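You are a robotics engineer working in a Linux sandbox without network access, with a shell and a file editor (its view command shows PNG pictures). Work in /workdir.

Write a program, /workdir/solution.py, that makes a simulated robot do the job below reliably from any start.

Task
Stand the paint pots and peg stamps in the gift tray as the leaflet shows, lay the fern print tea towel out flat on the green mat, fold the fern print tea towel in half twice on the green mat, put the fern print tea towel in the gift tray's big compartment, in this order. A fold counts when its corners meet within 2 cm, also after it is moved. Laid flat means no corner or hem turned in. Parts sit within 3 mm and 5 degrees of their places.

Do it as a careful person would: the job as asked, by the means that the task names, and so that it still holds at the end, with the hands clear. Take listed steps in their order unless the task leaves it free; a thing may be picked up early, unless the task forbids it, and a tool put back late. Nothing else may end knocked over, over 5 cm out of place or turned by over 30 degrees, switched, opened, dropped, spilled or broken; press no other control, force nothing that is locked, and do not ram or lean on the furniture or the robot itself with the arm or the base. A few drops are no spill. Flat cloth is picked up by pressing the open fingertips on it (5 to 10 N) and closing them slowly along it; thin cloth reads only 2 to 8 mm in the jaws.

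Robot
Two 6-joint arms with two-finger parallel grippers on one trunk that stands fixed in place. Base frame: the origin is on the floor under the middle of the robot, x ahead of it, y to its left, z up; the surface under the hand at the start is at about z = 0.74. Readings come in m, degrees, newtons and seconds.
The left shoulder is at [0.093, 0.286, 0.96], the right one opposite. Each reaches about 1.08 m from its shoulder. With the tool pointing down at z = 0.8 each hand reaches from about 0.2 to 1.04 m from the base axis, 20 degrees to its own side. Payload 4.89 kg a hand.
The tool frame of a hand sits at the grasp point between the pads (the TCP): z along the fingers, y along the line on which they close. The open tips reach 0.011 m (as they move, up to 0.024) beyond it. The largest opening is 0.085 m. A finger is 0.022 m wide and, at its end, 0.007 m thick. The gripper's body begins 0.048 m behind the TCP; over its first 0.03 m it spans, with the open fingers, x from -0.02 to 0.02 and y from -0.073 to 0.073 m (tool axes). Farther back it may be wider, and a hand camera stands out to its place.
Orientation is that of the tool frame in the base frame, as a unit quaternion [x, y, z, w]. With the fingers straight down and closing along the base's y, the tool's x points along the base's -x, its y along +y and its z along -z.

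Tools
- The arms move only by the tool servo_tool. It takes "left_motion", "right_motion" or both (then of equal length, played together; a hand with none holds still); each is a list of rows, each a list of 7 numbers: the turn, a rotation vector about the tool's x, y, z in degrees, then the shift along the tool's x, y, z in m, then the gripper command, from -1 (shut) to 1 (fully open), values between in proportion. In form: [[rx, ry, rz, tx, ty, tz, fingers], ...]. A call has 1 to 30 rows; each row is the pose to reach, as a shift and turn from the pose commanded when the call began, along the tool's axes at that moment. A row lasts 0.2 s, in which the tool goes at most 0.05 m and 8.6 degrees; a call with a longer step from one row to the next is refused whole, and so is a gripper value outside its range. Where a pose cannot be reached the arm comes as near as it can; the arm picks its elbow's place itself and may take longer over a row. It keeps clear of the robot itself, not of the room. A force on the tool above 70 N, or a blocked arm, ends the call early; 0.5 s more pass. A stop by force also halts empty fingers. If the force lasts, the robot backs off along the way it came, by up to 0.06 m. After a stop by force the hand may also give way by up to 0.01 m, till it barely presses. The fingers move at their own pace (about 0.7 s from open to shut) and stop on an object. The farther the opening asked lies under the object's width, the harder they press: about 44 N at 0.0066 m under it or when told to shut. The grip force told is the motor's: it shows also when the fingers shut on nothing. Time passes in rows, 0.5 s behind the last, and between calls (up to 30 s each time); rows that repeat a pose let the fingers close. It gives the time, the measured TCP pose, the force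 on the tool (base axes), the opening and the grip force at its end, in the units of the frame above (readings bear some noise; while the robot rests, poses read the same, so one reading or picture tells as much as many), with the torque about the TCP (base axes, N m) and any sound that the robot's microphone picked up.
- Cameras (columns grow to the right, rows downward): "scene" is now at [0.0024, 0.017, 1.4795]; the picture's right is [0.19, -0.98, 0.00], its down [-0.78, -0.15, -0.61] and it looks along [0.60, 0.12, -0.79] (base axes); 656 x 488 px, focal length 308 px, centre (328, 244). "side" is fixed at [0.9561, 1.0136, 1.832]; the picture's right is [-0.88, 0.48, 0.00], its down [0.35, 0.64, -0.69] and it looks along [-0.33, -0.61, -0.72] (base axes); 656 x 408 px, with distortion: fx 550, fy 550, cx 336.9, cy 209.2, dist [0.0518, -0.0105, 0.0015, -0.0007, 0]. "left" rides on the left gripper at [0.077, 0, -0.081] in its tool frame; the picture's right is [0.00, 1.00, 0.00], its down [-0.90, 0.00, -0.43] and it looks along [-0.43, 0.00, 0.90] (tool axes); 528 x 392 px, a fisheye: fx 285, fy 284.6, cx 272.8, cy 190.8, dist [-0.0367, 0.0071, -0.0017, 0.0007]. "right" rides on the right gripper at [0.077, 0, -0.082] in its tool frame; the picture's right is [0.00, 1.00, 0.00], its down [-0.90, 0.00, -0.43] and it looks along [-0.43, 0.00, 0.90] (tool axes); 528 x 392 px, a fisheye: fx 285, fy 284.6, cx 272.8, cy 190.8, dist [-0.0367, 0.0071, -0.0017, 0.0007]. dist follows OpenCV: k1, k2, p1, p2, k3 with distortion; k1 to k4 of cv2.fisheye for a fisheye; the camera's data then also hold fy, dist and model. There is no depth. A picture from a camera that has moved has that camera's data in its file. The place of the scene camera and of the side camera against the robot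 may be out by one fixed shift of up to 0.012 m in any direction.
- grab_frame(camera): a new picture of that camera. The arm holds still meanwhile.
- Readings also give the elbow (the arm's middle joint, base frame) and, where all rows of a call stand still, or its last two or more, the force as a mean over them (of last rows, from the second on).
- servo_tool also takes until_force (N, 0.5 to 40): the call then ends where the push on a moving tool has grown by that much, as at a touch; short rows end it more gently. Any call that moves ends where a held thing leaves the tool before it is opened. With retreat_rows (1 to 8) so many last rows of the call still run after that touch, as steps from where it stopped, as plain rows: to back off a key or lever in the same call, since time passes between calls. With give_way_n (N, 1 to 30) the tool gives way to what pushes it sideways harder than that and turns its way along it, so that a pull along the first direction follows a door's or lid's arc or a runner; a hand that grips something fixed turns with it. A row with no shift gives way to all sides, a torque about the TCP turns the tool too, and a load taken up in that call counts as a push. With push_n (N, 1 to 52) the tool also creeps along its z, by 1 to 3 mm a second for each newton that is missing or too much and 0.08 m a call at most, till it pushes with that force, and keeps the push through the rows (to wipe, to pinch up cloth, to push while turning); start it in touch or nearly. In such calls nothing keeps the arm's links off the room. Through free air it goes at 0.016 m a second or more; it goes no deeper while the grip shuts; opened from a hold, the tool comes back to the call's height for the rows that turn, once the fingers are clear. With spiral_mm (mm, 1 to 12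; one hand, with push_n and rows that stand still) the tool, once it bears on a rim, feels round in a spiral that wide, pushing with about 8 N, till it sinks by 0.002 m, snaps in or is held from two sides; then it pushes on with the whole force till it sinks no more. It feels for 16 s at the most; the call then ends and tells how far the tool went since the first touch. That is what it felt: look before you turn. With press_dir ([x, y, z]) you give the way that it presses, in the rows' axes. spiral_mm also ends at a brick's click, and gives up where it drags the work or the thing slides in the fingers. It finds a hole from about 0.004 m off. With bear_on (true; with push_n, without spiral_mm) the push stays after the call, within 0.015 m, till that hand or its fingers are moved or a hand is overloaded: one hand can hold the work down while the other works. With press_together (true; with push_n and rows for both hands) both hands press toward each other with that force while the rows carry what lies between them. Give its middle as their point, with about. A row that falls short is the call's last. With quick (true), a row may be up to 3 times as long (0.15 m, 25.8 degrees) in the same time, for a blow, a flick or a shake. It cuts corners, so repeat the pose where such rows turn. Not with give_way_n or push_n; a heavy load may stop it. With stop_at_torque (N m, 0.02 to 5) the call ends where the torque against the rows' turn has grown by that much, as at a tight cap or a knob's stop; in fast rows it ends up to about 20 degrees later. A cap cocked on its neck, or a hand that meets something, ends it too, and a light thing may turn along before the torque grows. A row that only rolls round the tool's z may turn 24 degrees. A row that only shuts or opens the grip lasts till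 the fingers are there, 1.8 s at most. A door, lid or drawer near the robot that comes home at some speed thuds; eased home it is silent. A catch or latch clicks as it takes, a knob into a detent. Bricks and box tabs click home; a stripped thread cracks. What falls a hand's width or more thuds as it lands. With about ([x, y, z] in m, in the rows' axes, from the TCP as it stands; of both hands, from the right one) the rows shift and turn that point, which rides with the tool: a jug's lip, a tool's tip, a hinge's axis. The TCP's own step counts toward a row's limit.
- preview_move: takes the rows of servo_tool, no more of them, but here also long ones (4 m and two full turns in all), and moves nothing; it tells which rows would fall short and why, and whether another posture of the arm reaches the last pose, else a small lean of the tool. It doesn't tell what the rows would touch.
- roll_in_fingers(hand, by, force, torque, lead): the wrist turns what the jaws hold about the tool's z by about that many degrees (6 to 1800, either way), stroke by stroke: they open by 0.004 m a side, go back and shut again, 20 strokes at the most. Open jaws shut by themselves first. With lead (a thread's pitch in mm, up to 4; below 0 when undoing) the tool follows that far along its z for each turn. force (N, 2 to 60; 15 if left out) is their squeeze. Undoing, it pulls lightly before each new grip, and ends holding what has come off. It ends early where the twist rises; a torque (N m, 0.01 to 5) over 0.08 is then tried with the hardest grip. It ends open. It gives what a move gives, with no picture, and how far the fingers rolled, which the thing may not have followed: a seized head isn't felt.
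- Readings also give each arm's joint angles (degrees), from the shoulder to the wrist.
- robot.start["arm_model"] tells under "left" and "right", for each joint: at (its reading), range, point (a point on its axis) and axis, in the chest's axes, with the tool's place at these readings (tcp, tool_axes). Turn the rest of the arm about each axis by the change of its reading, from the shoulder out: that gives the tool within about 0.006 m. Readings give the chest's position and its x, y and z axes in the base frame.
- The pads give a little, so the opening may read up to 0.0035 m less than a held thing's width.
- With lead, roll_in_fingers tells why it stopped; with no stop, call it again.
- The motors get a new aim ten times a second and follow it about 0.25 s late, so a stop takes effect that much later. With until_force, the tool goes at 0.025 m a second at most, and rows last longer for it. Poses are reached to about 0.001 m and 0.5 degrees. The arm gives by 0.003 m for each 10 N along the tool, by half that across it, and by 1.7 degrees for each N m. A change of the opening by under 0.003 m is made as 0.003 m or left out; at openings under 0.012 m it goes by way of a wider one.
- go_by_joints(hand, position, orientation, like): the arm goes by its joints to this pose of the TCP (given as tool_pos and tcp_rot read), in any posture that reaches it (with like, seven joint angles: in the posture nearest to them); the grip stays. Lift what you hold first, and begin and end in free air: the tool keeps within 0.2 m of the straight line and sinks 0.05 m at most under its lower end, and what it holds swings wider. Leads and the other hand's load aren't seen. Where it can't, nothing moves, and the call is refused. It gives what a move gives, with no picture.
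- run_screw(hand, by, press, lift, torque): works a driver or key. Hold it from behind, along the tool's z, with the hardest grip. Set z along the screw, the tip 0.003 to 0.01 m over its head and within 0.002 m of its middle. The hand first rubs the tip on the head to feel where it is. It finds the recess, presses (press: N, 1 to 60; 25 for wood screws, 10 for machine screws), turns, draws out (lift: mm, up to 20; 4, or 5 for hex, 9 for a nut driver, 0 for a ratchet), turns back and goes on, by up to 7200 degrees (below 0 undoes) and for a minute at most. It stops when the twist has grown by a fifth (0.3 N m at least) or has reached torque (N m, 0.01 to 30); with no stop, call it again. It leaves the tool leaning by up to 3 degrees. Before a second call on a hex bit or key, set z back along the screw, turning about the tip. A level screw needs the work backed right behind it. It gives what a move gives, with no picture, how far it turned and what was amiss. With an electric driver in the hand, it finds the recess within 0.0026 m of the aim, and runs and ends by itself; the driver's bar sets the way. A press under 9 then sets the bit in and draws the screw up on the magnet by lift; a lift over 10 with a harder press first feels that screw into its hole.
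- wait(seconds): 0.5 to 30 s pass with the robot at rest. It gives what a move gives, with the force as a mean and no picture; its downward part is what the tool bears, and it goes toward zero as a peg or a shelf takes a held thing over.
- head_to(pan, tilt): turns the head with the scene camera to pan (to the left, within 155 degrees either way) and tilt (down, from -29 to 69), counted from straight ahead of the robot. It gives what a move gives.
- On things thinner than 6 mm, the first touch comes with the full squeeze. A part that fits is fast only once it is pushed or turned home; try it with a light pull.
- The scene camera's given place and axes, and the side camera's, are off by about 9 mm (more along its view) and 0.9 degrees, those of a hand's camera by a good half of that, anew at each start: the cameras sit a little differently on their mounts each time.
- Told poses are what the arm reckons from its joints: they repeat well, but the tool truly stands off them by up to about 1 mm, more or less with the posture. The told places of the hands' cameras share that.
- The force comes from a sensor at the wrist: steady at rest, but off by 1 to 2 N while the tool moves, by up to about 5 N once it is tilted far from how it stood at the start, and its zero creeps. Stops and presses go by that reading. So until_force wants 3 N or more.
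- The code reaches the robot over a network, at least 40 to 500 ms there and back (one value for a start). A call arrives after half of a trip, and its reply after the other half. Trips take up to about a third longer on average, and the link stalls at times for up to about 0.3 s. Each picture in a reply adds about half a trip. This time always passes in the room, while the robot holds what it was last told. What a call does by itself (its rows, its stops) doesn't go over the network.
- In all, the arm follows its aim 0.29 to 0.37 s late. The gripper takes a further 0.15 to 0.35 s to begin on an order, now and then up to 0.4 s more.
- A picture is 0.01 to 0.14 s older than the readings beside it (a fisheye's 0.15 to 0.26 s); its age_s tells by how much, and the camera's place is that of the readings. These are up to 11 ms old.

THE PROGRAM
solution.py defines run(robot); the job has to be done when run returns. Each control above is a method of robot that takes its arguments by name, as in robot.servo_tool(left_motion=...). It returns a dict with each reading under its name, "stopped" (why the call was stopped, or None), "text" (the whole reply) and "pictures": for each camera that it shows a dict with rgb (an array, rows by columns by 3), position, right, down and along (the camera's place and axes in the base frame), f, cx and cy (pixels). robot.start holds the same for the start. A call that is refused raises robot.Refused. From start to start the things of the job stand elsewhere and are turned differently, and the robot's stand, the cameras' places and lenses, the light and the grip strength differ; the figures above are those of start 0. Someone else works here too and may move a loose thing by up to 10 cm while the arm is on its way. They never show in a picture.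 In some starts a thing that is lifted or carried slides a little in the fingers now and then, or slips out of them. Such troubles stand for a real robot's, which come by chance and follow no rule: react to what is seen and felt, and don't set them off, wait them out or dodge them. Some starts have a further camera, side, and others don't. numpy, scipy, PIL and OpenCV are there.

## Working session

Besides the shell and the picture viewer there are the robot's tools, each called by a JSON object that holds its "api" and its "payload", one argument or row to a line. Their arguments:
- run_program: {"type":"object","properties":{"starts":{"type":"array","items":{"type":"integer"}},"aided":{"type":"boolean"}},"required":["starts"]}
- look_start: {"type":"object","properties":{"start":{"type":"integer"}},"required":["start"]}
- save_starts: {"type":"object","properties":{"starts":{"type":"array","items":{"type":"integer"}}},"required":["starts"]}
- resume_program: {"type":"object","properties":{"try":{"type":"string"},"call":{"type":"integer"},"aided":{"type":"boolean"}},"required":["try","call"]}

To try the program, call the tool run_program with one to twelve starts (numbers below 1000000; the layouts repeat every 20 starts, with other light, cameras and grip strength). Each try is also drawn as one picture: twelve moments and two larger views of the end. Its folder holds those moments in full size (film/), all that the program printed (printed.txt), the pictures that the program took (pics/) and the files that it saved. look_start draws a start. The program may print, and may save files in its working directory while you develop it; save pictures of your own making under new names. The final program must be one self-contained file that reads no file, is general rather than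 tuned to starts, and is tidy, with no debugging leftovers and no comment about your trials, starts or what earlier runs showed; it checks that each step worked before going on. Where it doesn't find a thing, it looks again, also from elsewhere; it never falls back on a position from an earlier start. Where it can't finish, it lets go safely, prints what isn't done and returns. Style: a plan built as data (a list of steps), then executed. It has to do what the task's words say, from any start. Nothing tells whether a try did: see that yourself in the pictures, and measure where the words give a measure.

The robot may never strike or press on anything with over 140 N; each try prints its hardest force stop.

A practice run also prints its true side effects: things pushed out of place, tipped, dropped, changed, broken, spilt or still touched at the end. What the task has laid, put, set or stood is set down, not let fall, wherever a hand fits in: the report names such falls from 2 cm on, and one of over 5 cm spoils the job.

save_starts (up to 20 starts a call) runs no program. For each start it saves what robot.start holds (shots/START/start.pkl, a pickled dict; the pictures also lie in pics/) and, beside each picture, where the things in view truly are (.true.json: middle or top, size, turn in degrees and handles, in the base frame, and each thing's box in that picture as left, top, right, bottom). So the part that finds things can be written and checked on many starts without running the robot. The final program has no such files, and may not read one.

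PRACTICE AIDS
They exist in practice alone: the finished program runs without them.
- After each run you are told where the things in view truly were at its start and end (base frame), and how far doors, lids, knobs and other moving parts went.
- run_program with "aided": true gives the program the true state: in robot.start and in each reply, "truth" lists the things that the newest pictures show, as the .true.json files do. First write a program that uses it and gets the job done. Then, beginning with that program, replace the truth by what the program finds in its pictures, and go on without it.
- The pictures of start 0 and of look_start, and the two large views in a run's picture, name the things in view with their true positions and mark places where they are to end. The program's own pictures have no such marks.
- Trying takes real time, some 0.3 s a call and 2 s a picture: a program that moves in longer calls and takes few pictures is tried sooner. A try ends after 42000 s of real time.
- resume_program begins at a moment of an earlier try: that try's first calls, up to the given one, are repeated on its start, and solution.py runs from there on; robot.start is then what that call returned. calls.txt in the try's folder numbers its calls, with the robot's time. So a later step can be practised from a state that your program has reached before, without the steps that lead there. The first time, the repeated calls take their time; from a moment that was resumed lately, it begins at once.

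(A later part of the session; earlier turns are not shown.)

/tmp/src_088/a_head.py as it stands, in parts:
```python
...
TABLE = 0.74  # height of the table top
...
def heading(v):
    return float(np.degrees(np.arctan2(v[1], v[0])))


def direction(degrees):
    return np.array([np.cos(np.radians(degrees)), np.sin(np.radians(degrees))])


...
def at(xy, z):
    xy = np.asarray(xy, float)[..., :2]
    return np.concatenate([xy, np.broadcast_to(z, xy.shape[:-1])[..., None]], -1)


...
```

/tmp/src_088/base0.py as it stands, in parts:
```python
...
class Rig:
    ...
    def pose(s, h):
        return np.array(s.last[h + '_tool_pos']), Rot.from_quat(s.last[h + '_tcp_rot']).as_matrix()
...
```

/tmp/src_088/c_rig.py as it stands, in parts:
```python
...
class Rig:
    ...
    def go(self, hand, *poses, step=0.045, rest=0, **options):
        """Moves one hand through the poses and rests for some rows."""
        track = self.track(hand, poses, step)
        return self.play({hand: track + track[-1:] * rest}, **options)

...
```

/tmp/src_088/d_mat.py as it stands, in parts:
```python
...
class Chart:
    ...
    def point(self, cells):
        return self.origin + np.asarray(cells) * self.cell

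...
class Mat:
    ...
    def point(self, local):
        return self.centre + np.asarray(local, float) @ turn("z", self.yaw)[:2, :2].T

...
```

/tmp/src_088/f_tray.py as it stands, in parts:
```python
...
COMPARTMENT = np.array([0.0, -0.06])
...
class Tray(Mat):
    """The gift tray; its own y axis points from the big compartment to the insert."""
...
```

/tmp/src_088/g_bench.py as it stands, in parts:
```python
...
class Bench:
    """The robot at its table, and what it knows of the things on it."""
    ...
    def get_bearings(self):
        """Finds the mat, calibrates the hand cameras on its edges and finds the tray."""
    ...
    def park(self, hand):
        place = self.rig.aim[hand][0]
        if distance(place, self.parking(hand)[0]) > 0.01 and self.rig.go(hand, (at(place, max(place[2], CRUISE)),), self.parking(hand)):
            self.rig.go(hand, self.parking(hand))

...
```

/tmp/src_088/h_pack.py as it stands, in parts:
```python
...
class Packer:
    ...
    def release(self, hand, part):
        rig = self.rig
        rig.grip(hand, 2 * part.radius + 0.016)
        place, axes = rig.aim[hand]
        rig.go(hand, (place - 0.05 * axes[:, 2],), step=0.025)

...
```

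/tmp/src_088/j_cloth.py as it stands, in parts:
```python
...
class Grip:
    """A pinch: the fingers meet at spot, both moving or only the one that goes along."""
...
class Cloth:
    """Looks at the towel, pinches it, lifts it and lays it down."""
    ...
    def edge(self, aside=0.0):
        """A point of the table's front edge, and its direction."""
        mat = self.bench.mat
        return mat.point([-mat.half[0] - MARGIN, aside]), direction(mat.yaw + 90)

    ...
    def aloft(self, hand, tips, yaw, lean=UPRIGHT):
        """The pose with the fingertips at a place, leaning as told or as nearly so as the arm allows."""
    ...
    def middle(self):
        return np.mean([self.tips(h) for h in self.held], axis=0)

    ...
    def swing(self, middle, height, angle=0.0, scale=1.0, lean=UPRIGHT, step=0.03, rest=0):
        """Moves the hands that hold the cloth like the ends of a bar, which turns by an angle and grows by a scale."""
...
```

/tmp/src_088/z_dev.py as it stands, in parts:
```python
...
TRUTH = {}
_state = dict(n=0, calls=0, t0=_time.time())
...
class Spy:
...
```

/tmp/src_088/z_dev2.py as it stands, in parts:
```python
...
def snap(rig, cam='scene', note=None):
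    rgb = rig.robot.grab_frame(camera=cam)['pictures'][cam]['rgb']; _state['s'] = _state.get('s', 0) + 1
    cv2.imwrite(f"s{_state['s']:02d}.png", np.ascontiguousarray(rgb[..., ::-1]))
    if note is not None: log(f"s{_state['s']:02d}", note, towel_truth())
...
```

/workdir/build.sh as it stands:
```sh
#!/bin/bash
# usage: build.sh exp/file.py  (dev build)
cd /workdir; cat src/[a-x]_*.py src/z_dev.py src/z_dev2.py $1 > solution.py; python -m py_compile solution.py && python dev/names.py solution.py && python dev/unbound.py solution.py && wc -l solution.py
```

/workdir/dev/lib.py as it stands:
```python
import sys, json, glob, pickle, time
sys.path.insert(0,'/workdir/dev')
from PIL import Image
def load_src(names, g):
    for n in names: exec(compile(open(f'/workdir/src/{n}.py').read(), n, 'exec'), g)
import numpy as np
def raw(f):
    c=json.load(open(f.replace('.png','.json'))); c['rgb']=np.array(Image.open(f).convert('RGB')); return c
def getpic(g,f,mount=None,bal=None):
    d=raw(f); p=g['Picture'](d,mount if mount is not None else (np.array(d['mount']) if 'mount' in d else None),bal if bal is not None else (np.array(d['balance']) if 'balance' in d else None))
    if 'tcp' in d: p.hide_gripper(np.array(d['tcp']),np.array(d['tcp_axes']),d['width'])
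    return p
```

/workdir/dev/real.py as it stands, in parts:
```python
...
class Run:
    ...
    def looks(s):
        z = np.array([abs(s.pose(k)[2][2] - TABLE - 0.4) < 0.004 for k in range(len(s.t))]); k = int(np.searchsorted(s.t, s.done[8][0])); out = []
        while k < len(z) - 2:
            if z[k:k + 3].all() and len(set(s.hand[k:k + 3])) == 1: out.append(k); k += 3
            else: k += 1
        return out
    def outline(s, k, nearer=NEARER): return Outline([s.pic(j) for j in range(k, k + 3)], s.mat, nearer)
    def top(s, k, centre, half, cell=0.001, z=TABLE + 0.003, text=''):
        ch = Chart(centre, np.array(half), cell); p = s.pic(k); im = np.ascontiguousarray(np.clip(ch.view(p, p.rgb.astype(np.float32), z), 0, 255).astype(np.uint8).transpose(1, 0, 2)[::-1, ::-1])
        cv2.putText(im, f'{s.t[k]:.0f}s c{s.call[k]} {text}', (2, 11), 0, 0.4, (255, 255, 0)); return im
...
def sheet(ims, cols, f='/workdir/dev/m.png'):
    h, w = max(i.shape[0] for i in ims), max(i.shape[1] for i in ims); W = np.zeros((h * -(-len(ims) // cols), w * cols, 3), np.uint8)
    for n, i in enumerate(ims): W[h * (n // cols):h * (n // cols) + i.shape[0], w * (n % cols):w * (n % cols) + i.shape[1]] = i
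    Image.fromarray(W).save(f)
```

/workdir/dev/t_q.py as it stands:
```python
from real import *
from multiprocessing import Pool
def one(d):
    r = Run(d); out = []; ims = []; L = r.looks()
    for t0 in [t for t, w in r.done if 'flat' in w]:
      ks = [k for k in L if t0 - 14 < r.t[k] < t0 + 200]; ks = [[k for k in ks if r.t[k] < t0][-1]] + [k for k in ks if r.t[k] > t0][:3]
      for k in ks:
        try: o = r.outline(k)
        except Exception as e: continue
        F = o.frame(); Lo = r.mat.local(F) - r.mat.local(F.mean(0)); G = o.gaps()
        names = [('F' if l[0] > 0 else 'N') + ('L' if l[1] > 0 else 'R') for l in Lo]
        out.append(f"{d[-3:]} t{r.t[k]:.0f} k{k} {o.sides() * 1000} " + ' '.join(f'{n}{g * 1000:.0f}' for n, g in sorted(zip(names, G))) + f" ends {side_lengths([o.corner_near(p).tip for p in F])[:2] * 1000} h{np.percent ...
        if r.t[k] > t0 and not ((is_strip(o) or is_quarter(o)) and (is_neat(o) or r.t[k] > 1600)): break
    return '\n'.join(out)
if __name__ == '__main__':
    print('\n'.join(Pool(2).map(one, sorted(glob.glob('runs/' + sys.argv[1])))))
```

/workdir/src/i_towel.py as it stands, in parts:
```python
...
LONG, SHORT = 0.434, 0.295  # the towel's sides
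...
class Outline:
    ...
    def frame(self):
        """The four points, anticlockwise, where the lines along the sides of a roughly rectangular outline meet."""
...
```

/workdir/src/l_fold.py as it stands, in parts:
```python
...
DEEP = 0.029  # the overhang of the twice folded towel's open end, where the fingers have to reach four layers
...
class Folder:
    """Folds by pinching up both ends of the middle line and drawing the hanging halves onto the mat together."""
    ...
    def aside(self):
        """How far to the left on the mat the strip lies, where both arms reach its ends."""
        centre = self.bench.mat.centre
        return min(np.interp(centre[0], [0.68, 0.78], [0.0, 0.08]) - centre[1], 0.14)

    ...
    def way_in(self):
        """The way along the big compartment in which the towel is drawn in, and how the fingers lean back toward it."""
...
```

```bash
cd /workdir; cat src/g_bench.py; cat exp/r16.py; cat exp/e3.py; sed -n 1,99p src/z_dev2.py | cut -c1-220
```

```text
# ---------------------------------------------------------------- getting one's bearings

SIDE = {"left": 1, "right": -1}
OTHER = {"left": "right", "right": "left"}
CRUISE = TABLE + 0.15  # a height of the TCP that clears everything on the table
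WALL = 0.59  # how far to the right of the mat's middle a wrist meets the wall
PATIENCE = 2600  # seconds, after which no failed step is begun anew


class Bench:
    """The robot at its table, and what it knows of the things on it."""

    def __init__(self, robot):
        self.rig = Rig(robot)
        self.mat = self.tray = None
        self.loose = {}
        self.packed = []

    def has_time(self, seconds=0.0):
        return self.rig.reading["t"] - self.rig.robot.start["t"] + seconds < PATIENCE

    def get_bearings(self):
        """Finds the mat, calibrates the hand cameras on its edges and finds the tray."""
        rig, views, mat = self.rig, {h: [] for h in HANDS}, None
        for ahead, aside in ((0.6, 0.33), (0.75, 0.22), (0.5, 0.22)):
            rig.move(rest=1, **{h: ([ahead, SIDE[h] * aside, 1.1], tool(0, -15), WIDE) for h in HANDS})
            for hand in HANDS:
                views[hand].append(rig.picture(hand))
            mat = sight_mat(views["left"] + views["right"])
            if mat is not None and mat.half.min() > 0.16:
                break
        if mat is None:
            raise Trouble("the green mat isn't to be seen")
        for back, aside, height, yaw, pitch in ((0.06, 0.2, 0.24, 0, -15), (0.1, 0.22, 0.17, 80, -10), (0.1, 0.22, 0.17, -80, -10)):
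            rig.move(rest=1, **{h: (at(mat.point([-back, SIDE[h] * aside]), TABLE + height), tool(SIDE[h] * yaw, pitch))
                                for h in HANDS})
            for hand in HANDS:
                views[hand].append(rig.picture(hand))
        for hand in HANDS:
            rig.balance[hand] = white_balance(views[hand], mat)
            for picture in views[hand]:
                picture.balance = rig.balance[hand]
        self.mat, rig.mount, misfit = calibrate(views, mat)
        if misfit > 1.0:
            raise Trouble("the hand cameras don't agree on the mat's edges")
        rig.wall = at(self.mat.point([0, -WALL]), 0.0), at(direction(self.mat.yaw + 90), 0.0)
        self.tray = sight_tray(views["left"], self.mat.point([0, 0.4]))

    def parking(self, hand):
        return at(self.mat.point([-0.1, SIDE[hand] * 0.42]), TABLE + 0.24), tool(0, -10)

    def park(self, hand):
        place = self.rig.aim[hand][0]
        if distance(place, self.parking(hand)[0]) > 0.01 and self.rig.go(hand, (at(place, max(place[2], CRUISE)),), self.parking(hand)):
            self.rig.go(hand, self.parking(hand))

    def stand_back(self):
        for hand in HANDS:
            self.park(hand)

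    def make_way(self, hand, spot):
        """Parks the other hand if it is near where this one is going."""
        if SIDE[hand] * (spot[1] - self.rig.aim[OTHER[hand]][0][1]) < 0.4:
            self.park(OTHER[hand])

    def travel(self, hand, place, axes, opening=None):
        """Takes a hand up, across and down to a pose."""
        self.make_way(hand, place)
        start, legs = self.rig.aim[hand][0], []
        if distance(start[:2], place[:2]) > 0.04:
            legs += [(at(start, CRUISE),)] * int(start[2] < CRUISE - 0.002)
            legs += [(at(place, CRUISE), axes, opening)] * int(place[2] < CRUISE - 0.002)
        return self.rig.go(hand, *legs, (place, axes, opening), rest=1)

    def look(self, hand, spot, height=0.26, opening=WIDE):
        """A picture from above a spot on the table, or from as near to it as the hand gets."""
        place, axes = at(np.asarray(spot, float) + [0.05, 0.0], TABLE + height), tool(0, -12)
        for _ in range(12):
            if self.rig.room(hand, place, axes) > 4:
                break
            place = place + at(0.03 * unit(self.parking(hand)[0][:2] - place[:2]), 0.0)
        self.travel(hand, place, axes, opening)
        return self.rig.picture(hand)

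    def let_go(self):
        """Sets down whatever the hands hold, opens them and lifts them clear."""
        rig = self.rig
        for hand in HANDS:
            if rig.width(hand) > rig.opening[hand] + 0.001 and rig.opening[hand] < 0.04:
                rig.go(hand, (at(rig.aim[hand][0], TABLE + 0.03),), step=0.005, until_force=5)
            if rig.opening[hand] < 0.05:
                rig.grip(hand, 0.052)
            rig.rise(hand, CRUISE)


def legs(rig, what, hands, cam=None):
    snap(rig, cam or hands[0]); C = np.array(TRUTH['fern print tea towel']['own_corners']); txt = ''
    tips = {h: rig.pose(h)[0] + tip_reach(rig.width(h)) * rig.pose(h)[1][:, 2] for h in hands}
    bar = unit(tips['left'] - tips['right']) if len(hands) > 1 else rig.pose(hands[0])[1][:, 0]
    d = (C - np.mean(list(tips.values()), 0)) * 1000; out = d @ bar; leg = np.linalg.norm(d - np.outer(out, bar), axis=1)
    log(f"s{_state['s']:02d}", what, [round(rig.width(h) * 1000, 1) for h in hands], ' '.join(f"{'abcd'[k]}{leg[k]:.0f}/{out[k]:.0f}" for k in range(4)))
def true_tray(rig):
    snap(rig, 'scene'); t = TRUTH['gift tray']; return Tray(t['centre'][:2], t['yaw'])
def in_tray(tray):
    C = np.array(TRUTH['fern print tea towel']['own_corners']); m = np.array(TRUTH['fern print tea towel']['centre'])
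    return f"mid {(tray.local(m) - COMPARTMENT) * 1000} z {np.round(C[:, 2] * 1000 - 745).astype(int).tolist()} top {TRUTH['fern print tea towel']['top_z']}"
def watch(rig):
    cams = ['scene'] + (['side'] if 'side' in rig.robot.start.get('pictures', {}) else [])
    try: rig.robot.grab_frame(camera='side'); cams = ['side']
    except Exception: cams = ['scene']
    return cams
def folds(bench, cloth, first, last=4, cams=None):
    f = Folder(cloth); bench.tray = true_tray(bench.rig); cloth.look(NEARER if first else 0); log('START', fold_truth(), corner_text())
    spy_swings(*(cams or watch(bench.rig)))
    _clasp = Cloth.clasp
    def clasp(self, *a, **k):
        try: _clasp(self, *a, **k)
        finally:
            for h in HANDS: self.rig.picture(h)
            log('CLASP', [self.rig.width(h) for h in HANDS], [nearest_corner(self.rig, h) for h in HANDS], corner_text())
    Cloth.clasp = clasp
    for step in (f.first, f.second, f.turn_round, f.stow)[first:last]:
        try: step()
        except Trouble as e:
            print(e); log('TROUBLE', e)
            if cloth.held: return
        o = cloth.outline; log('FOLD', fold_truth(), o.sides() * 1000, o.gaps() * 1000, corner_text()); print(step.__name__, fold_truth())
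trace(Spreader, 'hang', 'lay_by_diagonal', 'lay_by_hem', 'lay_flat', 'turn_over')
trace(Packer, 'hover', 'pass_on')
_state['cap'] = 700
def run_(robot):
    bench = Bench(robot); cloth = Cloth(bench); sp = Spreader(cloth); bench.get_bearings()
    if bench.mat.centre[0] < 0.6:
        p = Packer(bench)
        for name in HOLES: p.pack(name); print(name, _state['t'])
        return
    bench.tray = true_tray(bench.rig)
    _state['cap'] = 620; sp.spread(); print('flat', _state['t'], sp.lays)
    _state['cap'] = 760; folds(bench, cloth, 0, cams=['scene'])
    log('END', in_tray(bench.tray), fold_truth())
run = guarded(lambda robot: run_(Spy(robot)))
def draw_outline(o, pictures, name, marks=()):
    ims = [o.chart.view(p, p.rgb, TABLE) for p in pictures]
    im = np.ascontiguousarray(ims[0][..., ::-1]).copy()
    clear = o.chart.view(pictures[0], pictures[0].clear.astype(np.float32), TABLE) > 0.99
    for p, i in list(zip(pictures, ims))[1:]:
        c = o.chart.view(p, p.clear.astype(np.float32), TABLE) > 0.99
        im[c & ~clear] = i[..., ::-1][c & ~clear]; clear |= c
    im = np.ascontiguousarray(im.transpose(1, 0, 2)[::-1, ::-1]); H, W = im.shape[:2]
    def px(p):
        c = o.chart.index(p); return int(round(W - 1 - c[1])), int(round(H - 1 - c[0]))
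    for p, h in zip(o.points, o.heights):
        cv2.circle(im, px(p), 1, (255, 0, 0) if h < 0.004 else (0, 255, 255) if h < 0.008 else (0, 128, 255) if h < 0.015 else (0, 0, 255), -1)
    for c in o.corners:
        if c.flaw < 5:
            cv2.circle(im, px(c.tip), 3, (255, 0, 255), -1)
            cv2.putText(im, f'{c.flaw:.1f}', px(c.tip - 0.012 * c.inward), 0, 0.5, (255, 255, 255), 1, cv2.LINE_AA)
    t = TRUTH.get('fern print tea towel')
    for k, c in enumerate(t['own_corners'] if t else []):
        cv2.drawMarker(im, px(np.array(c[:2])), (0, 0, 0), cv2.MARKER_TILTED_CROSS, 9, 1)
        cv2.putText(im, f"{'abcd'[k]}{(c[2] - .74) * 1000:.0f}", px(np.array(c[:2]) + [-0.012, 0]), 0, 0.45, (0, 0, 160), 1, cv2.LINE_AA)
    for m in marks: cv2.drawMarker(im, px(m), (0, 0, 255), cv2.MARKER_CROSS, 12, 2)
    cv2.putText(im, f'area {o.area / LONG / SHORT:.2f}', (W - 110, 14), 0, 0.5, (0, 0, 0), 1, cv2.LINE_AA)
    cv2.imwrite(name, im)
def towel_truth():
    t = TRUTH.get('fern print tea towel')
    if not t: return ''
    C = np.array(t['own_corners'])
    return f"T {np.round(C * 1000).astype(int).tolist()} open {t['lies_open']} top {t['top_z']} sides {np.round(np.linalg.norm(C - np.roll(C, -1, 0), axis=1) * 1000).astype(int).tolist()}"
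_outline_init = Outline.__init__
def _spy_outline(self, pictures, mat, *a):
    _outline_init(self, pictures, mat, *a); _state['o'] = _state.get('o', 0) + 1; _state['outline'] = self
    name = f"o{_state['o']:02d}"; draw_outline(self, pictures, name + '.png')
    _json.dump(dict(pics=[p.name for p in pictures], mat=[mat.centre.tolist(), mat.yaw, mat.half.tolist()]), open(name + '.json', 'w'))
    log(name, f'area {self.area / LONG / SHORT:.2f}', [round(c.flaw, 1) for c in self.corners[:4]], np.round(np.array(cv2.minAreaRect(self.points.astype(np.float32))[1]) * 1000), towel_truth())
Outline.__init__ = _spy_outline
trace(Cloth, 'trail', 'lay_out', 'smooth_out', 'put_down')
_shift = Outline.shift
def _spy_shift(self, *a):
    r = _shift(self, *a); log('   shift', None if r is None else r * 1000); return r
Outline.shift = _spy_shift
def nearest_corner(rig, hand):
    t = TRUTH.get('fern print tea towel')
    if not t: return ''
    p, a = rig.pose(hand); C = (np.array(t['own_corners']) - p) @ a * 1000 - [0, 0, 23.5]; k = np.linalg.norm(C, axis=1).argmin()
    return f"{'abcd'[k]} {C[k].round().astype(int).tolist()}"
_pinch = Cloth.pinch
def _spy_pinch(self, grips):
    name = f"o{_state['o']:02d}.png"; im = cv2.imread(name); o = _state['outline']; H, W = im.shape[:2]
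    def px(p):
        c = o.chart.index(p); return int(round(W - 1 - c[1])), int(round(H - 1 - c[0]))
    for hand, grip in grips.items():
        for s in (-1, 1):
            m = grip.start + s * (grip.span / 2 + 0.003) * grip.along
            cv2.line(im, px(m - 0.011 * left_of(grip.along)), px(m + 0.011 * left_of(grip.along)), (0, 160, 0) if hand == 'left' else (160, 0, 160), 3)
    cv2.imwrite(name, im); t = _state['t']
    try: _pinch(self, grips)
    finally:
        if TRUTH: self.rig.picture(sorted(grips)[0])
        for hand, grip in grips.items(): log('pinch', hand, grip.spot * 1000, 'yaw %.0f' % yaw_of(self.rig.aim[hand][1]), 'tilt %.0f' % np.degrees(np.arccos(min(1, -self.rig.aim[hand][1][2, 2]))), 'w', self.rig.width(han
Cloth.pinch = _spy_pinch
_stretch = Cloth.stretch
def _spy_stretch(self, longest):
    d = distance(self.tips('left'), self.tips('right')); _stretch(self, longest)
    log('stretch %.3f -> %.3f of %.3f' % (d, distance(self.tips('left'), self.tips('right')), longest), [self.rig.width(h) for h in HANDS], [nearest_corner(self.rig, h) for h in HANDS] if TRUTH and snap(self.rig) is None
Cloth.stretch = _spy_stretch
_check = Cloth.check
def _spy_check(self, stopped):
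    try: _check(self, stopped)
    except Trouble as e: log('   CHECK', e, {h: (self.rig.width(h), (self.rig.pose(h)[0] * 1000).round().tolist()) for h in self.held}, str(stopped)[:80]); raise
Cloth.check = _spy_check
def guarded(f):
    def run(robot):
        import traceback
        try: f(robot)
        except Exception: log(traceback.format_exc()); print('CRASH', traceback.format_exc().strip().split('\n')[-1])
        print('t', _state.get('t'), 'real', round(_time.time() - _state['t0']))
    return run
def snap(rig, cam='scene', note=None):
    rgb = rig.robot.grab_frame(camera=cam)['pictures'][cam]['rgb']; _state['s'] = _state.get('s', 0) + 1
    cv2.imwrite(f"s{_state['s']:02d}.png", np.ascontiguousarray(rgb[..., ::-1]))
    if note is not None: log(f"s{_state['s']:02d}", note, towel_truth())
def fold_truth():
    t = TRUTH.get('fern print tea towel')
    if not t: return ''
    C = np.array(t['own_corners']); d = lambda i, j: int(round(distance(C[i], C[j]) * 1000))
    return f"ab {d(0, 1)} cd {d(2, 3)} bc {d(1, 2)} da {d(3, 0)} ac {d(0, 2)} bd {d(1, 3)}"
def corner_text():
    t = TRUTH.get('fern print tea towel')
    if not t: return ''
    C = np.round(np.array(t['own_corners']) * 1000).astype(int) - [0, 0, 740]
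    return ' '.join(f"{k}({c[0]},{c[1]},{c[2]})" for k, c in zip('abcd', C))
def spy_swings(*cams):
    _swing, _release = Cloth.swing, Cloth.release
    def note(self, what):
        for cam in cams: snap(self.rig, cam)
        log(f"s{_state['s']:02d}", what, 'tip', (self.tips('left') - TABLE * UP) * 1000, [round(self.rig.width(h) * 1000, 1) for h in HANDS], corner_text())
    def swing(self, *a, **k): _swing(self, *a, **k); note(self, 'swing')
    def release(self, *a, **k): _release(self, *a, **k); note(self, 'release')
    Cloth.swing, Cloth.release = swing, release
```

View /workdir/runs/088_start191/film.png

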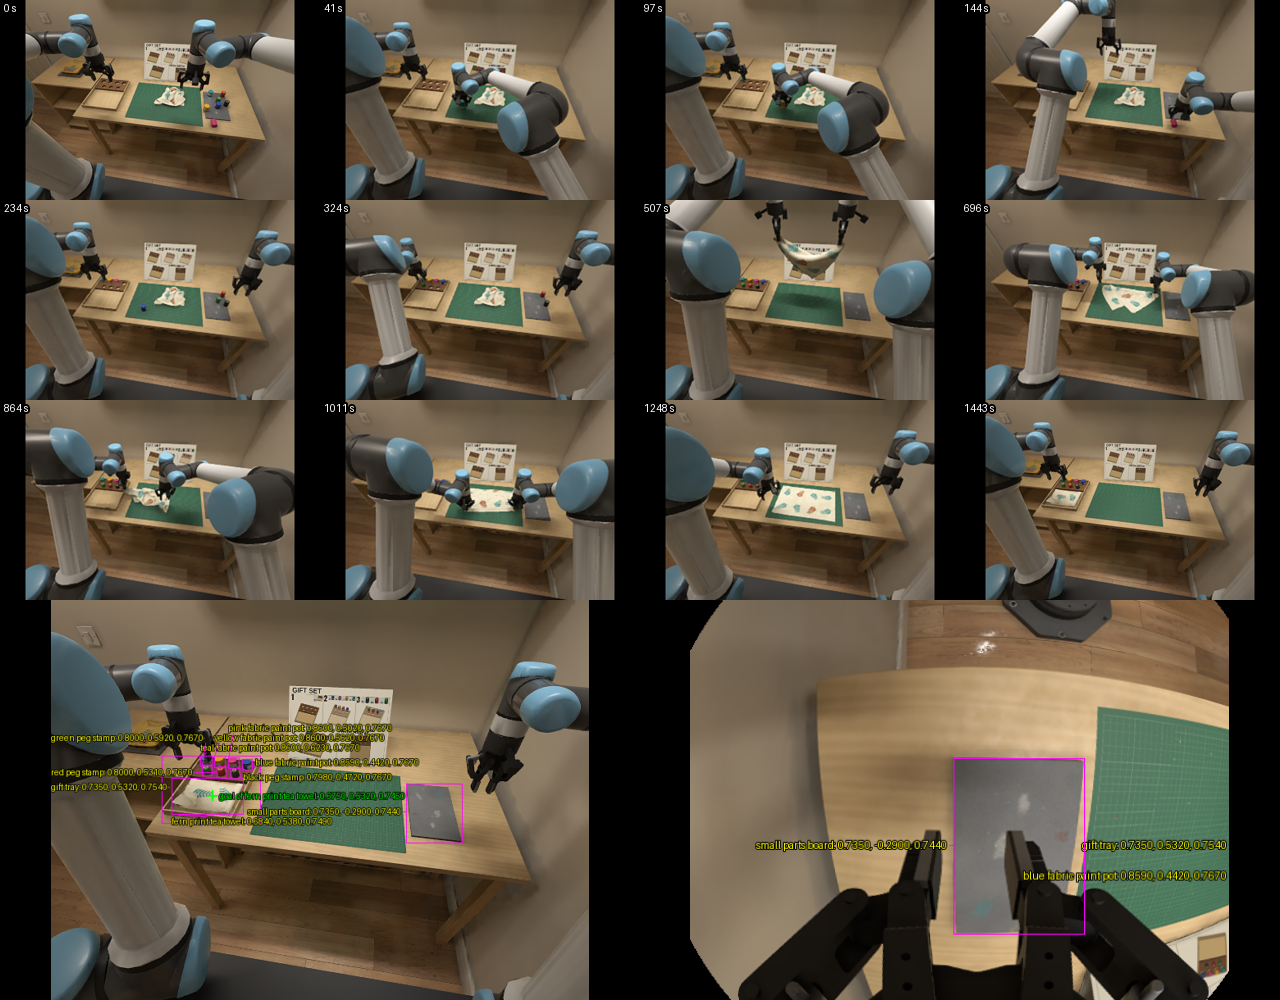

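```bash
cd /workdir; cp -r src /tmp/src_088b; cat > exp/s1.py <<'EOF'
_state['cap'] = 110
def run(robot):
    bench = Bench(Spy(robot)); cloth = Cloth(bench); bench.get_bearings(); rig, mat = bench.rig, bench.mat
    snap(rig, 'scene'); t = TRUTH['gift tray']; tray = bench.tray = Tray(t['centre'][:2], t['yaw']); f = Folder(cloth)
    def check(self, stopped):
        if stopped: print('  STOP', str(stopped)[:160], (rig.pose('left')[0] * 1000).round(), rig.reading['left_joint angles'])
    Cloth.check = check
    bench.park('right')
    way0, lean0 = f.way_in(); print('tray', tray.yaw, tray.point(COMPARTMENT) * 1000, heading(way0), lean0)
    for way, lean in ((way0, lean0), (-way0, 35 * way0)):
        print('way', heading(way))
        ahead, depth = direction(mat.yaw), LONG / 2 - DEEP + 0.005
        rim = tray.point(COMPARTMENT) - tray.half[0] * way
        grip = Grip(cloth.edge()[0], ahead, ahead, True, heading(ahead) + 90)
        bench.park('left')
        rig.go('left', cloth.aloft('left', at(cloth.edge(f.aside())[0] + 0.6 * depth * ahead, TABLE + depth + 0.07), grip.yaw, -12 * ahead) + (0.0,))
        cloth.held = {'left': grip}
        cloth.swing(rim - 0.15 * way, depth + 0.07, heading(-way) - mat.yaw, lean=8 * way, rest=3); print(' at', cloth.middle() * 1000, rig.reading['left_joint angles'])
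        for along, height in ((-0.145, depth + 0.005), (-0.04, depth - 0.035), (0.04, 0.08), (0.13, 0.055)):
            cloth.swing(rim + along * way, height, lean=8 * way, step=0.03)
        cloth.swing(rim + 0.18 * way, 0.03, step=0.015)
        cloth.swing(tray.point(COMPARTMENT) + (depth - LONG / 4 - 0.006) * way, 0.021, lean=lean, step=0.012); print(' end', cloth.middle() * 1000, rig.reading['left_joint angles'], rig.pose('left')[1][:, 2] * 10)
        cloth.release("left", opening=0.024)
    raise RuntimeError('experiment over')
EOF
./build.sh exp/s1.py; python dev/t_q.py '088_start191' | tail -12; ls runs/088_start191/pics | tail -8
```

```text
ATTR? outline min 567
2459 solution.py
191 t1250 k144 [292. 296. 435. 437.] FL4 FR10 NL4 NR2 ends [285. 298.] h10 n
191 t1312 k149 [147. 150. 427. 436.] FL7 FR3 NL2 NR1 ends [145. 149.] h14 Sn
191 t1359 k154 [148. 153. 219. 219.] FL2 FR4 NL5 NR4 ends [145. 152.] h15 Qn
191 t1398 k160 [146. 155. 218. 218.] FL4 FR6 NL2 NR3 ends [144. 152.] h12 Qn
818_left.json
818_left.png
820_left.json
820_left.png
822_left.json
822_left.png
837_left.json
837_left.png
```

{"api": "run_program", "payload": {
  "starts": [13,4,19],
  "aided": true
}}

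```text
start 13: the program crashed; ended at 65 s after 36 calls; force stops 0; side effects: none; picture: runs/089_start13/film.png
truly, at the start (base frame, m): gift tray middle [0.581, 0.391, 0.754], turned -178.0 degrees; teal fabric paint pot middle [0.615, -0.35, 0.771], turned -90.0 degrees; yellow fabric paint pot middle [0.467, -0.427, 0.771], turned -171.0 degrees; pink fabric paint pot middle [0.409, -0.327, 0.758], turned 93.0 degrees; blue fabric paint pot middle [0.634, -0.424, 0.771], turned -102.0 degrees; green peg stamp middle [0.553, -0.43, 0.771], turned 90.0 degrees; red peg stamp middle [0.68, -0.35, 0.771], turned 130.0 degrees; black peg stamp middle [0.553, -0.35, 0.771], turned 170.0 degrees; fern print tea towel middle [0.616, -0.076, 0.76], its own corners [[0.723, -0.03, 0.748], [0.658, -0.119, 0.741], [0.546, -0.162, 0.741], [0.553, 0.059, 0.741]], 24% lying open; green mat top [0.575, -0.03, 0.74], turned -90.0 degrees; gift tray's big compartment top [0.579, 0.451, 0.745], turned -178.0 degrees; small parts board middle [0.585, -0.39, 0.744], turned -90.0 degrees; gift set leaflet middle [0.9, -0.067, 0.873], turned -95.0 degrees
truly, at the end (base frame, m): gift tray middle [0.581, 0.34, 0.754], turned -178.0 degrees; teal fabric paint pot middle [0.615, -0.35, 0.771], turned -90.0 degrees; yellow fabric paint pot middle [0.467, -0.427, 0.771], turned -171.0 degrees; pink fabric paint pot middle [0.409, -0.327, 0.758], turned 93.0 degrees; blue fabric paint pot middle [0.634, -0.424, 0.771], turned -102.0 degrees; green peg stamp middle [0.553, -0.43, 0.771], turned 90.0 degrees; red peg stamp middle [0.68, -0.35, 0.771], turned 130.0 degrees; black peg stamp middle [0.553, -0.35, 0.771], turned 170.0 degrees; fern print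 tea towel middle [0.616, -0.076, 0.76], its own corners [[0.723, -0.03, 0.748], [0.658, -0.119, 0.741], [0.546, -0.162, 0.741], [0.553, 0.059, 0.741]], 24% lying open; green mat top [0.575, -0.03, 0.74], turned -90.0 degrees; gift tray's big compartment top [0.58, 0.4, 0.745], turned -178.0 degrees; small parts board middle [0.585, -0.39, 0.744], turned -90.0 degrees
tray -178.0 [578.9 451. ] 2.0 [-35.   -1.2]
way 2.0
  STOP fell short [ 302.  421. 1026.] [-38.9, -51.3, 0.0, 137.4, 93.4, 85.9, -118.6]
 at [ 305.8  421.6 1002.8] [-38.9, -51.3, 0.0, 137.4, 93.4, 85.9, -118.6]
  STOP fell short [ 302.  422. 1024.] [-39.2, -51.3, 0.0, 137.7, 93.6, 85.8, -119.5]
 end [657.2 453.7 761.1] [-13.3, 49.0, 0.0, 72.3, 86.7, 96.5, -99.5] [-5.8 -0.2 -8.2]
way -178.0
 at [ 858.6  460.9 1003. ] [-12.2, 52.9, 0.0, 27.8, 72.9, 91.3, 79.9]
 end [500.4 448.3 761. ] [-27.2, 21.3, 0.0, 149.6, 192.3, 81.0, 66.6] [ 3.9  0.2 -9.2]
Traceback (most recent call last):
  File "solution.py", line 2459, in run
    raise RuntimeError('experiment over')
RuntimeError: experiment over

start 4: the program crashed; ended at 64 s after 36 calls; force stops 0; side effects: none; picture: runs/089_start4/film.png
truly, at the start (base frame, m): gift tray middle [0.587, 0.496, 0.754], turned -75.0 degrees; teal fabric paint pot middle [0.572, -0.236, 0.771], turned -7.0 degrees; yellow fabric paint pot middle [0.462, -0.217, 0.771], turned -4.0 degrees; pink fabric paint pot middle [0.615, -0.414, 0.758], turned -3.0 degrees; blue fabric paint pot middle [0.68, -0.33, 0.771], turned -90.0 degrees; green peg stamp middle [0.564, -0.349, 0.771], turned -86.0 degrees; red peg stamp middle [0.68, -0.25, 0.771], turned 130.0 degrees; black peg stamp middle [0.611, -0.308, 0.771], turned -166.0 degrees; fern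 print tea towel middle [0.616, 0.024, 0.76], its own corners [[0.723, 0.07, 0.748], [0.658, -0.019, 0.741], [0.546, -0.062, 0.741], [0.553, 0.159, 0.741]], 24% lying open; green mat top [0.575, 0.07, 0.74], turned -90.0 degrees; gift tray's big compartment top [0.529, 0.48, 0.745], turned -75.0 degrees; small parts board middle [0.585, -0.29, 0.744], turned -90.0 degrees
truly, at the end (base frame, m): gift tray middle [0.587, 0.496, 0.754], turned -75.0 degrees; teal fabric paint pot middle [0.572, -0.236, 0.771], turned -7.0 degrees; yellow fabric paint pot middle [0.462, -0.217, 0.771], turned -4.0 degrees; pink fabric paint pot middle [0.615, -0.414, 0.758], turned -3.0 degrees; blue fabric paint pot middle [0.68, -0.33, 0.771], turned -90.0 degrees; green peg stamp middle [0.564, -0.349, 0.771], turned -86.0 degrees; red peg stamp middle [0.68, -0.25, 0.771], turned 130.0 degrees; black peg stamp middle [0.611, -0.308, 0.771], turned -166.0 degrees; fern print tea towel middle [0.616, 0.024, 0.76], its own corners [[0.723, 0.07, 0.748], [0.658, -0.019, 0.741], [0.546, -0.062, 0.741], [0.553, 0.159, 0.741]], 24% lying open; green mat top [0.575, 0.07, 0.74], turned -90.0 degrees; gift tray's big compartment top [0.529, 0.48, 0.745], turned -75.0 degrees; small parts board middle [0.585, -0.29, 0.744], turned -90.0 degrees; gift set leaflet middle [0.93, 0.107, 0.873], turned -89.0 degrees
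tray -75.0 [529.  480.5] 105.00000000000001 [  9.1 -33.8]
way 105.00000000000001
 at [ 601.5  209.8 1002.9] [11.3, 15.0, 0.0, 89.5, 100.8, 97.2, 26.3]
 end [508.9 556.3 761. ] [-50.3, 24.6, 0.0, 123.0, 125.7, 62.0, -40.8] [ 1.5 -5.5 -8.2]
way -74.99999999999999
 at [ 456.4  750.9 1002.8] [-58.0, 5.4, 0.0, 100.5, 100.2, 84.2, 91.7]
 end [549.3 404.7 761. ] [3.0, 31.0, 0.0, 114.8, 133.5, 123.1, 156.9] [-1.5  5.6 -8.2]
Traceback (most recent call last):
  File "solution.py", line 2459, in run
    raise RuntimeError('experiment over')
RuntimeError: experiment over

start 19: the program crashed; ended at 71 s after 36 calls; force stops 0; side effects: none; picture: runs/089_start19/film.png
truly, at the start (base frame, m): gift tray middle [0.719, 0.379, 0.754], turned 89.0 degrees; teal fabric paint pot middle [0.77, -0.436, 0.771], turned 86.0 degrees; yellow fabric paint pot middle [0.641, -0.414, 0.771], turned -130.0 degrees; pink fabric paint pot middle [0.644, -0.312, 0.771], turned -150.0 degrees; blue fabric paint pot middle [0.83, -0.43, 0.771], turned -90.0 degrees; green peg stamp middle [0.703, -0.43, 0.771], turned 90.0 degrees; red peg stamp middle [0.762, -0.351, 0.771], turned -149.0 degrees; black peg stamp middle [0.703, -0.35, 0.771], turned 170.0 degrees; fern print tea towel middle [0.766, -0.076, 0.76], its own corners [[0.873, -0.03, 0.748], [0.808, -0.119, 0.741], [0.696, -0.162, 0.741], [0.703, 0.059, 0.741]], 24% lying open; green mat top [0.725, -0.03, 0.74], turned -90.0 degrees; gift tray's big compartment top [0.779, 0.378, 0.745], turned 89.0 degrees; small parts board middle [0.735, -0.39, 0.744], turned -90.0 degrees
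truly, at the end (base frame, m): gift tray middle [0.719, 0.379, 0.754], turned 89.0 degrees; teal fabric paint pot middle [0.77, -0.436, 0.771], turned 86.0 degrees; yellow fabric paint pot middle [0.641, -0.414, 0.771], turned -130.0 degrees; pink fabric paint pot middle [0.644, -0.312, 0.771], turned -150.0 degrees; blue fabric paint pot middle [0.83, -0.43, 0.771], turned -90.0 degrees; green peg stamp middle [0.703, -0.43, 0.771], turned 90.0 degrees; red peg stamp middle [0.762, -0.351, 0.771], turned -149.0 degrees; black peg stamp middle [0.703, -0.35, 0.771], turned 170.0 degrees; fern print tea towel middle [0.766, -0.076, 0.76], its own corners [[0.873, -0.03, 0.748], [0.808, -0.119, 0.741], [0.696, -0.162, 0.741], [0.703, 0.059, 0.741]], 24% lying open; green mat top [0.725, -0.03, 0.74], turned -90.0 degrees; gift tray's big compartment top [0.779, 0.378, 0.745], turned 89.0 degrees; small parts board middle [0.735, -0.39, 0.744], turned -90.0 degrees; gift set leaflet middle [1.056, 0.025, 0.873], turned -87.0 degrees
tray 89.0 [779. 378.] 89.0 [ -0.6 -35. ]
way 89.0
 at [ 774.2   98.  1002.8] [17.0, 44.3, 0.0, 45.0, 86.8, 97.7, 16.3]
 end [780.5 456.4 761. ] [-24.9, 49.2, 0.0, 76.8, 109.1, 59.0, -30.8] [-0.1 -5.7 -8.2]
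way -91.00000000000001
 at [ 784.1  657.9 1002.7] [-30.7, 40.2, 0.0, 51.6, 87.1, 83.1, 118.9]
 end [777.7 299.5 761.1] [10.7, 52.4, 0.0, 73.2, 118.6, 124.2, 163.1] [ 0.1  5.7 -8.2]
Traceback (most recent call last):
  File "solution.py", line 2459, in run
    raise RuntimeError('experiment over')
RuntimeError: experiment over
```

```bash
cd /workdir; cat dev/real.py; cat dev/t_e.py; python - <<'EOF'
import glob,json
fs=sorted(glob.glob('runs/088_start191/pics/*.png'))
print(len(fs)); print([ (k,f.split('/')[-1]) for k,f in enumerate(fs)][138:])
EOF
```

```text
"""Offline access to the pictures of a run of the real program."""
import sys, json, glob, re, os, pickle, types; sys.path.insert(0, '/workdir/dev')
from lib import *
g = {}; exec(''.join(open(f).read() for f in sorted(glob.glob('/workdir/src/[a-x]_*.py'))), g); globals().update(g)
start = pickle.load(open('/workdir/shots/0/start.pkl', 'rb'))
np.set_printoptions(precision=0, suppress=True, linewidth=200)
class Run:
    def __init__(s, d):
        s.d = d; s.files = sorted((f for f in glob.glob(d + '/pics/*.png') if not os.path.basename(f).startswith('000')), key=lambda f: int(os.path.basename(f).split('_')[0]))
        G = [l.split() for l in open(d + '/calls.txt') if 'grab_frame' in l]; s.call = [int(l[0]) for l in G]; s.t = np.array([float(l[1]) for l in G]); assert len(G) == len(s.files), (len(G), len(s.files))
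        s.hand = [f.split('_')[-1][:-4] for f in s.files]; s.mount = {h: np.zeros(6) for h in HANDS}; s.bal = {h: np.ones(3) for h in HANDS}
        s.done = [(int(m.group(1)), m.group(2)) for m in re.finditer(r'Done at (\d+) s: (.*)\.', open(d + '/printed.txt').read())]
        c = '/tmp/cal_' + os.path.basename(d) + '.pkl'
        if not os.path.exists(c):
            views = {h: [s.pic(k) for k in range(len(s.t)) if s.t[k] < s.done[0][0] + 1 and s.hand[k] == h] for h in HANDS}
            mat = sight_mat(views['left'][:-3] + views['right'][:-3])
            for h in HANDS:
                s.bal[h] = white_balance(views[h], mat)
                for p in views[h]: p.balance = s.bal[h]
            mat, mount, _ = calibrate(views, mat); tray = sight_tray(views['left'], mat.point([0, 0.4])); pickle.dump((mat.__dict__, mount, s.bal, (tray.centre, tray.yaw)), open(c, 'wb'))
        m, s.mount, s.bal, t = pickle.load(open(c, 'rb')); s.mat = Mat.__new__(Mat); s.mat.__dict__.update(m); s.tray = Tray(*t)
    def pose(s, k):
        j = json.load(open(s.files[k][:-3] + 'json')); C = np.array([j['right'], j['down'], j['along']]).T
        axes = Rotation.from_matrix(C @ np.array([[0, 1, 0], [-.903, 0, -.43], [-.43, 0, .903]])).as_matrix(); return np.array(j['position']) - axes @ CAMERA, axes, np.array(j['position'])
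    def pic(s, k, width=WIDE):
        p = Picture(raw(s.files[k]), s.mount[s.hand[k]], s.bal[s.hand[k]]); p.hide_gripper(*s.pose(k)[:2], width); return p
    def looks(s):
        z = np.array([abs(s.pose(k)[2][2] - TABLE - 0.4) < 0.004 for k in range(len(s.t))]); k = int(np.searchsorted(s.t, s.done[8][0])); out = []
        while k < len(z) - 2:
            if z[k:k + 3].all() and len(set(s.hand[k:k + 3])) == 1: out.append(k); k += 3
            else: k += 1
        return out
    def outline(s, k, nearer=NEARER): return Outline([s.pic(j) for j in range(k, k + 3)], s.mat, nearer)
    def top(s, k, centre, half, cell=0.001, z=TABLE + 0.003, text=''):
        ch = Chart(centre, np.array(half), cell); p = s.pic(k); im = np.ascontiguousarray(np.clip(ch.view(p, p.rgb.astype(np.float32), z), 0, 255).astype(np.uint8).transpose(1, 0, 2)[::-1, ::-1])
        cv2.putText(im, f'{s.t[k]:.0f}s c{s.call[k]} {text}', (2, 11), 0, 0.4, (255, 255, 0)); return im
    def setup(s):
        b = Bench(types.SimpleNamespace(start=start)); b.mat, b.tray = s.mat, s.tray; c = Cloth(b); return b, c, Spreader(c), Folder(c)
def sheet(ims, cols, f='/workdir/dev/m.png'):
    h, w = max(i.shape[0] for i in ims), max(i.shape[1] for i in ims); W = np.zeros((h * -(-len(ims) // cols), w * cols, 3), np.uint8)
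    for n, i in enumerate(ims): W[h * (n // cols):h * (n // cols) + i.shape[0], w * (n % cols):w * (n % cols) + i.shape[1]] = i
    Image.fromarray(W).save(f)
from real import *
r = Run('runs/' + sys.argv[1]); ims = []
for k in map(int, sys.argv[2:]):
    o = r.outline(k)
    for j in range(3):
        p = r.pic(k + j); ch = o.chart; im = np.clip(ch.view(p, p.rgb.astype(np.float32), TABLE), 0, 255).astype(np.uint8); m = towel_mask(p, ch, r.mat)[0]
        im[m & ~ndimage.binary_erosion(m)] = (255, 0, 0)
        for q in ch.index(o.points).astype(int): cv2.circle(im, tuple(int(v) for v in q), 0, (0, 0, 255))
        cv2.polylines(im, [ch.index(o.frame()).astype(np.int32)], True, (255, 255, 0))
        ims.append(np.ascontiguousarray(im.transpose(1, 0, 2)[::-1, ::-1]))
sheet(ims, 3); print(r.bal['left'] * 1000, r.bal['right'] * 1000)
168
[(138, '704_left.png'), (139, '706_left.png'), (140, '708_left.png'), (141, '710_left.png'), (142, '712_right.png'), (143, '722_left.png'), (144, '724_left.png'), (145, '726_left.png'), (146, '728_left.png'), (147, '730_right.png'), (148, '741_left.png'), (149, '743_left.png'), (150, '745_left.png'), (151, '747_left.png'), (152, '749_right.png'), (153, '773_left.png'), (154, '776_left.png'), (155, '778_left.png'), (156, '785_left.png'), (157, '786_right.png'), (158, '795_left.png'), (159, '797_left.png'), (160, '799_left.png'), (161, '801_left.png'), (162, '813_left.png'), (163, '815_left.png'), (164, '818_left.png'), (165, '820_left.png'), (166, '822_left.png'), (167, '837_left.png')]
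```

```bash
cd /workdir; cat > dev/t_191.py <<'EOF'
from real import *
r = Run('runs/088_start191'); ims = []
print([(k, int(r.t[k])) for k in range(138, len(r.t))])
for k in (144, 146, 149, 151, 154, 156, 157, 160, 162, len(r.t) - 1):
    o = r.outline(max(j for j in r.looks() if j <= k)); c = o.frame().mean(0) if k < len(r.t) - 1 else r.tray.point(COMPARTMENT)
    ims.append(r.top(k, c, (0.24, 0.24) if k < 154 else (0.14, 0.14), 0.0012 if k < 154 else 0.0007, text=f'k{k}'))
sheet(ims, 4)
EOF
python dev/t_191.py
```

```text
[(138, 1207), (139, 1224), (140, 1226), (141, 1228), (142, 1231), (143, 1234), (144, 1250), (145, 1252), (146, 1254), (147, 1258), (148, 1261), (149, 1312), (150, 1314), (151, 1316), (152, 1343), (153, 1343), (154, 1359), (155, 1361), (156, 1363), (157, 1367), (158, 1392), (159, 1395), (160, 1398), (161, 1400), (162, 1402), (163, 1441)]
```

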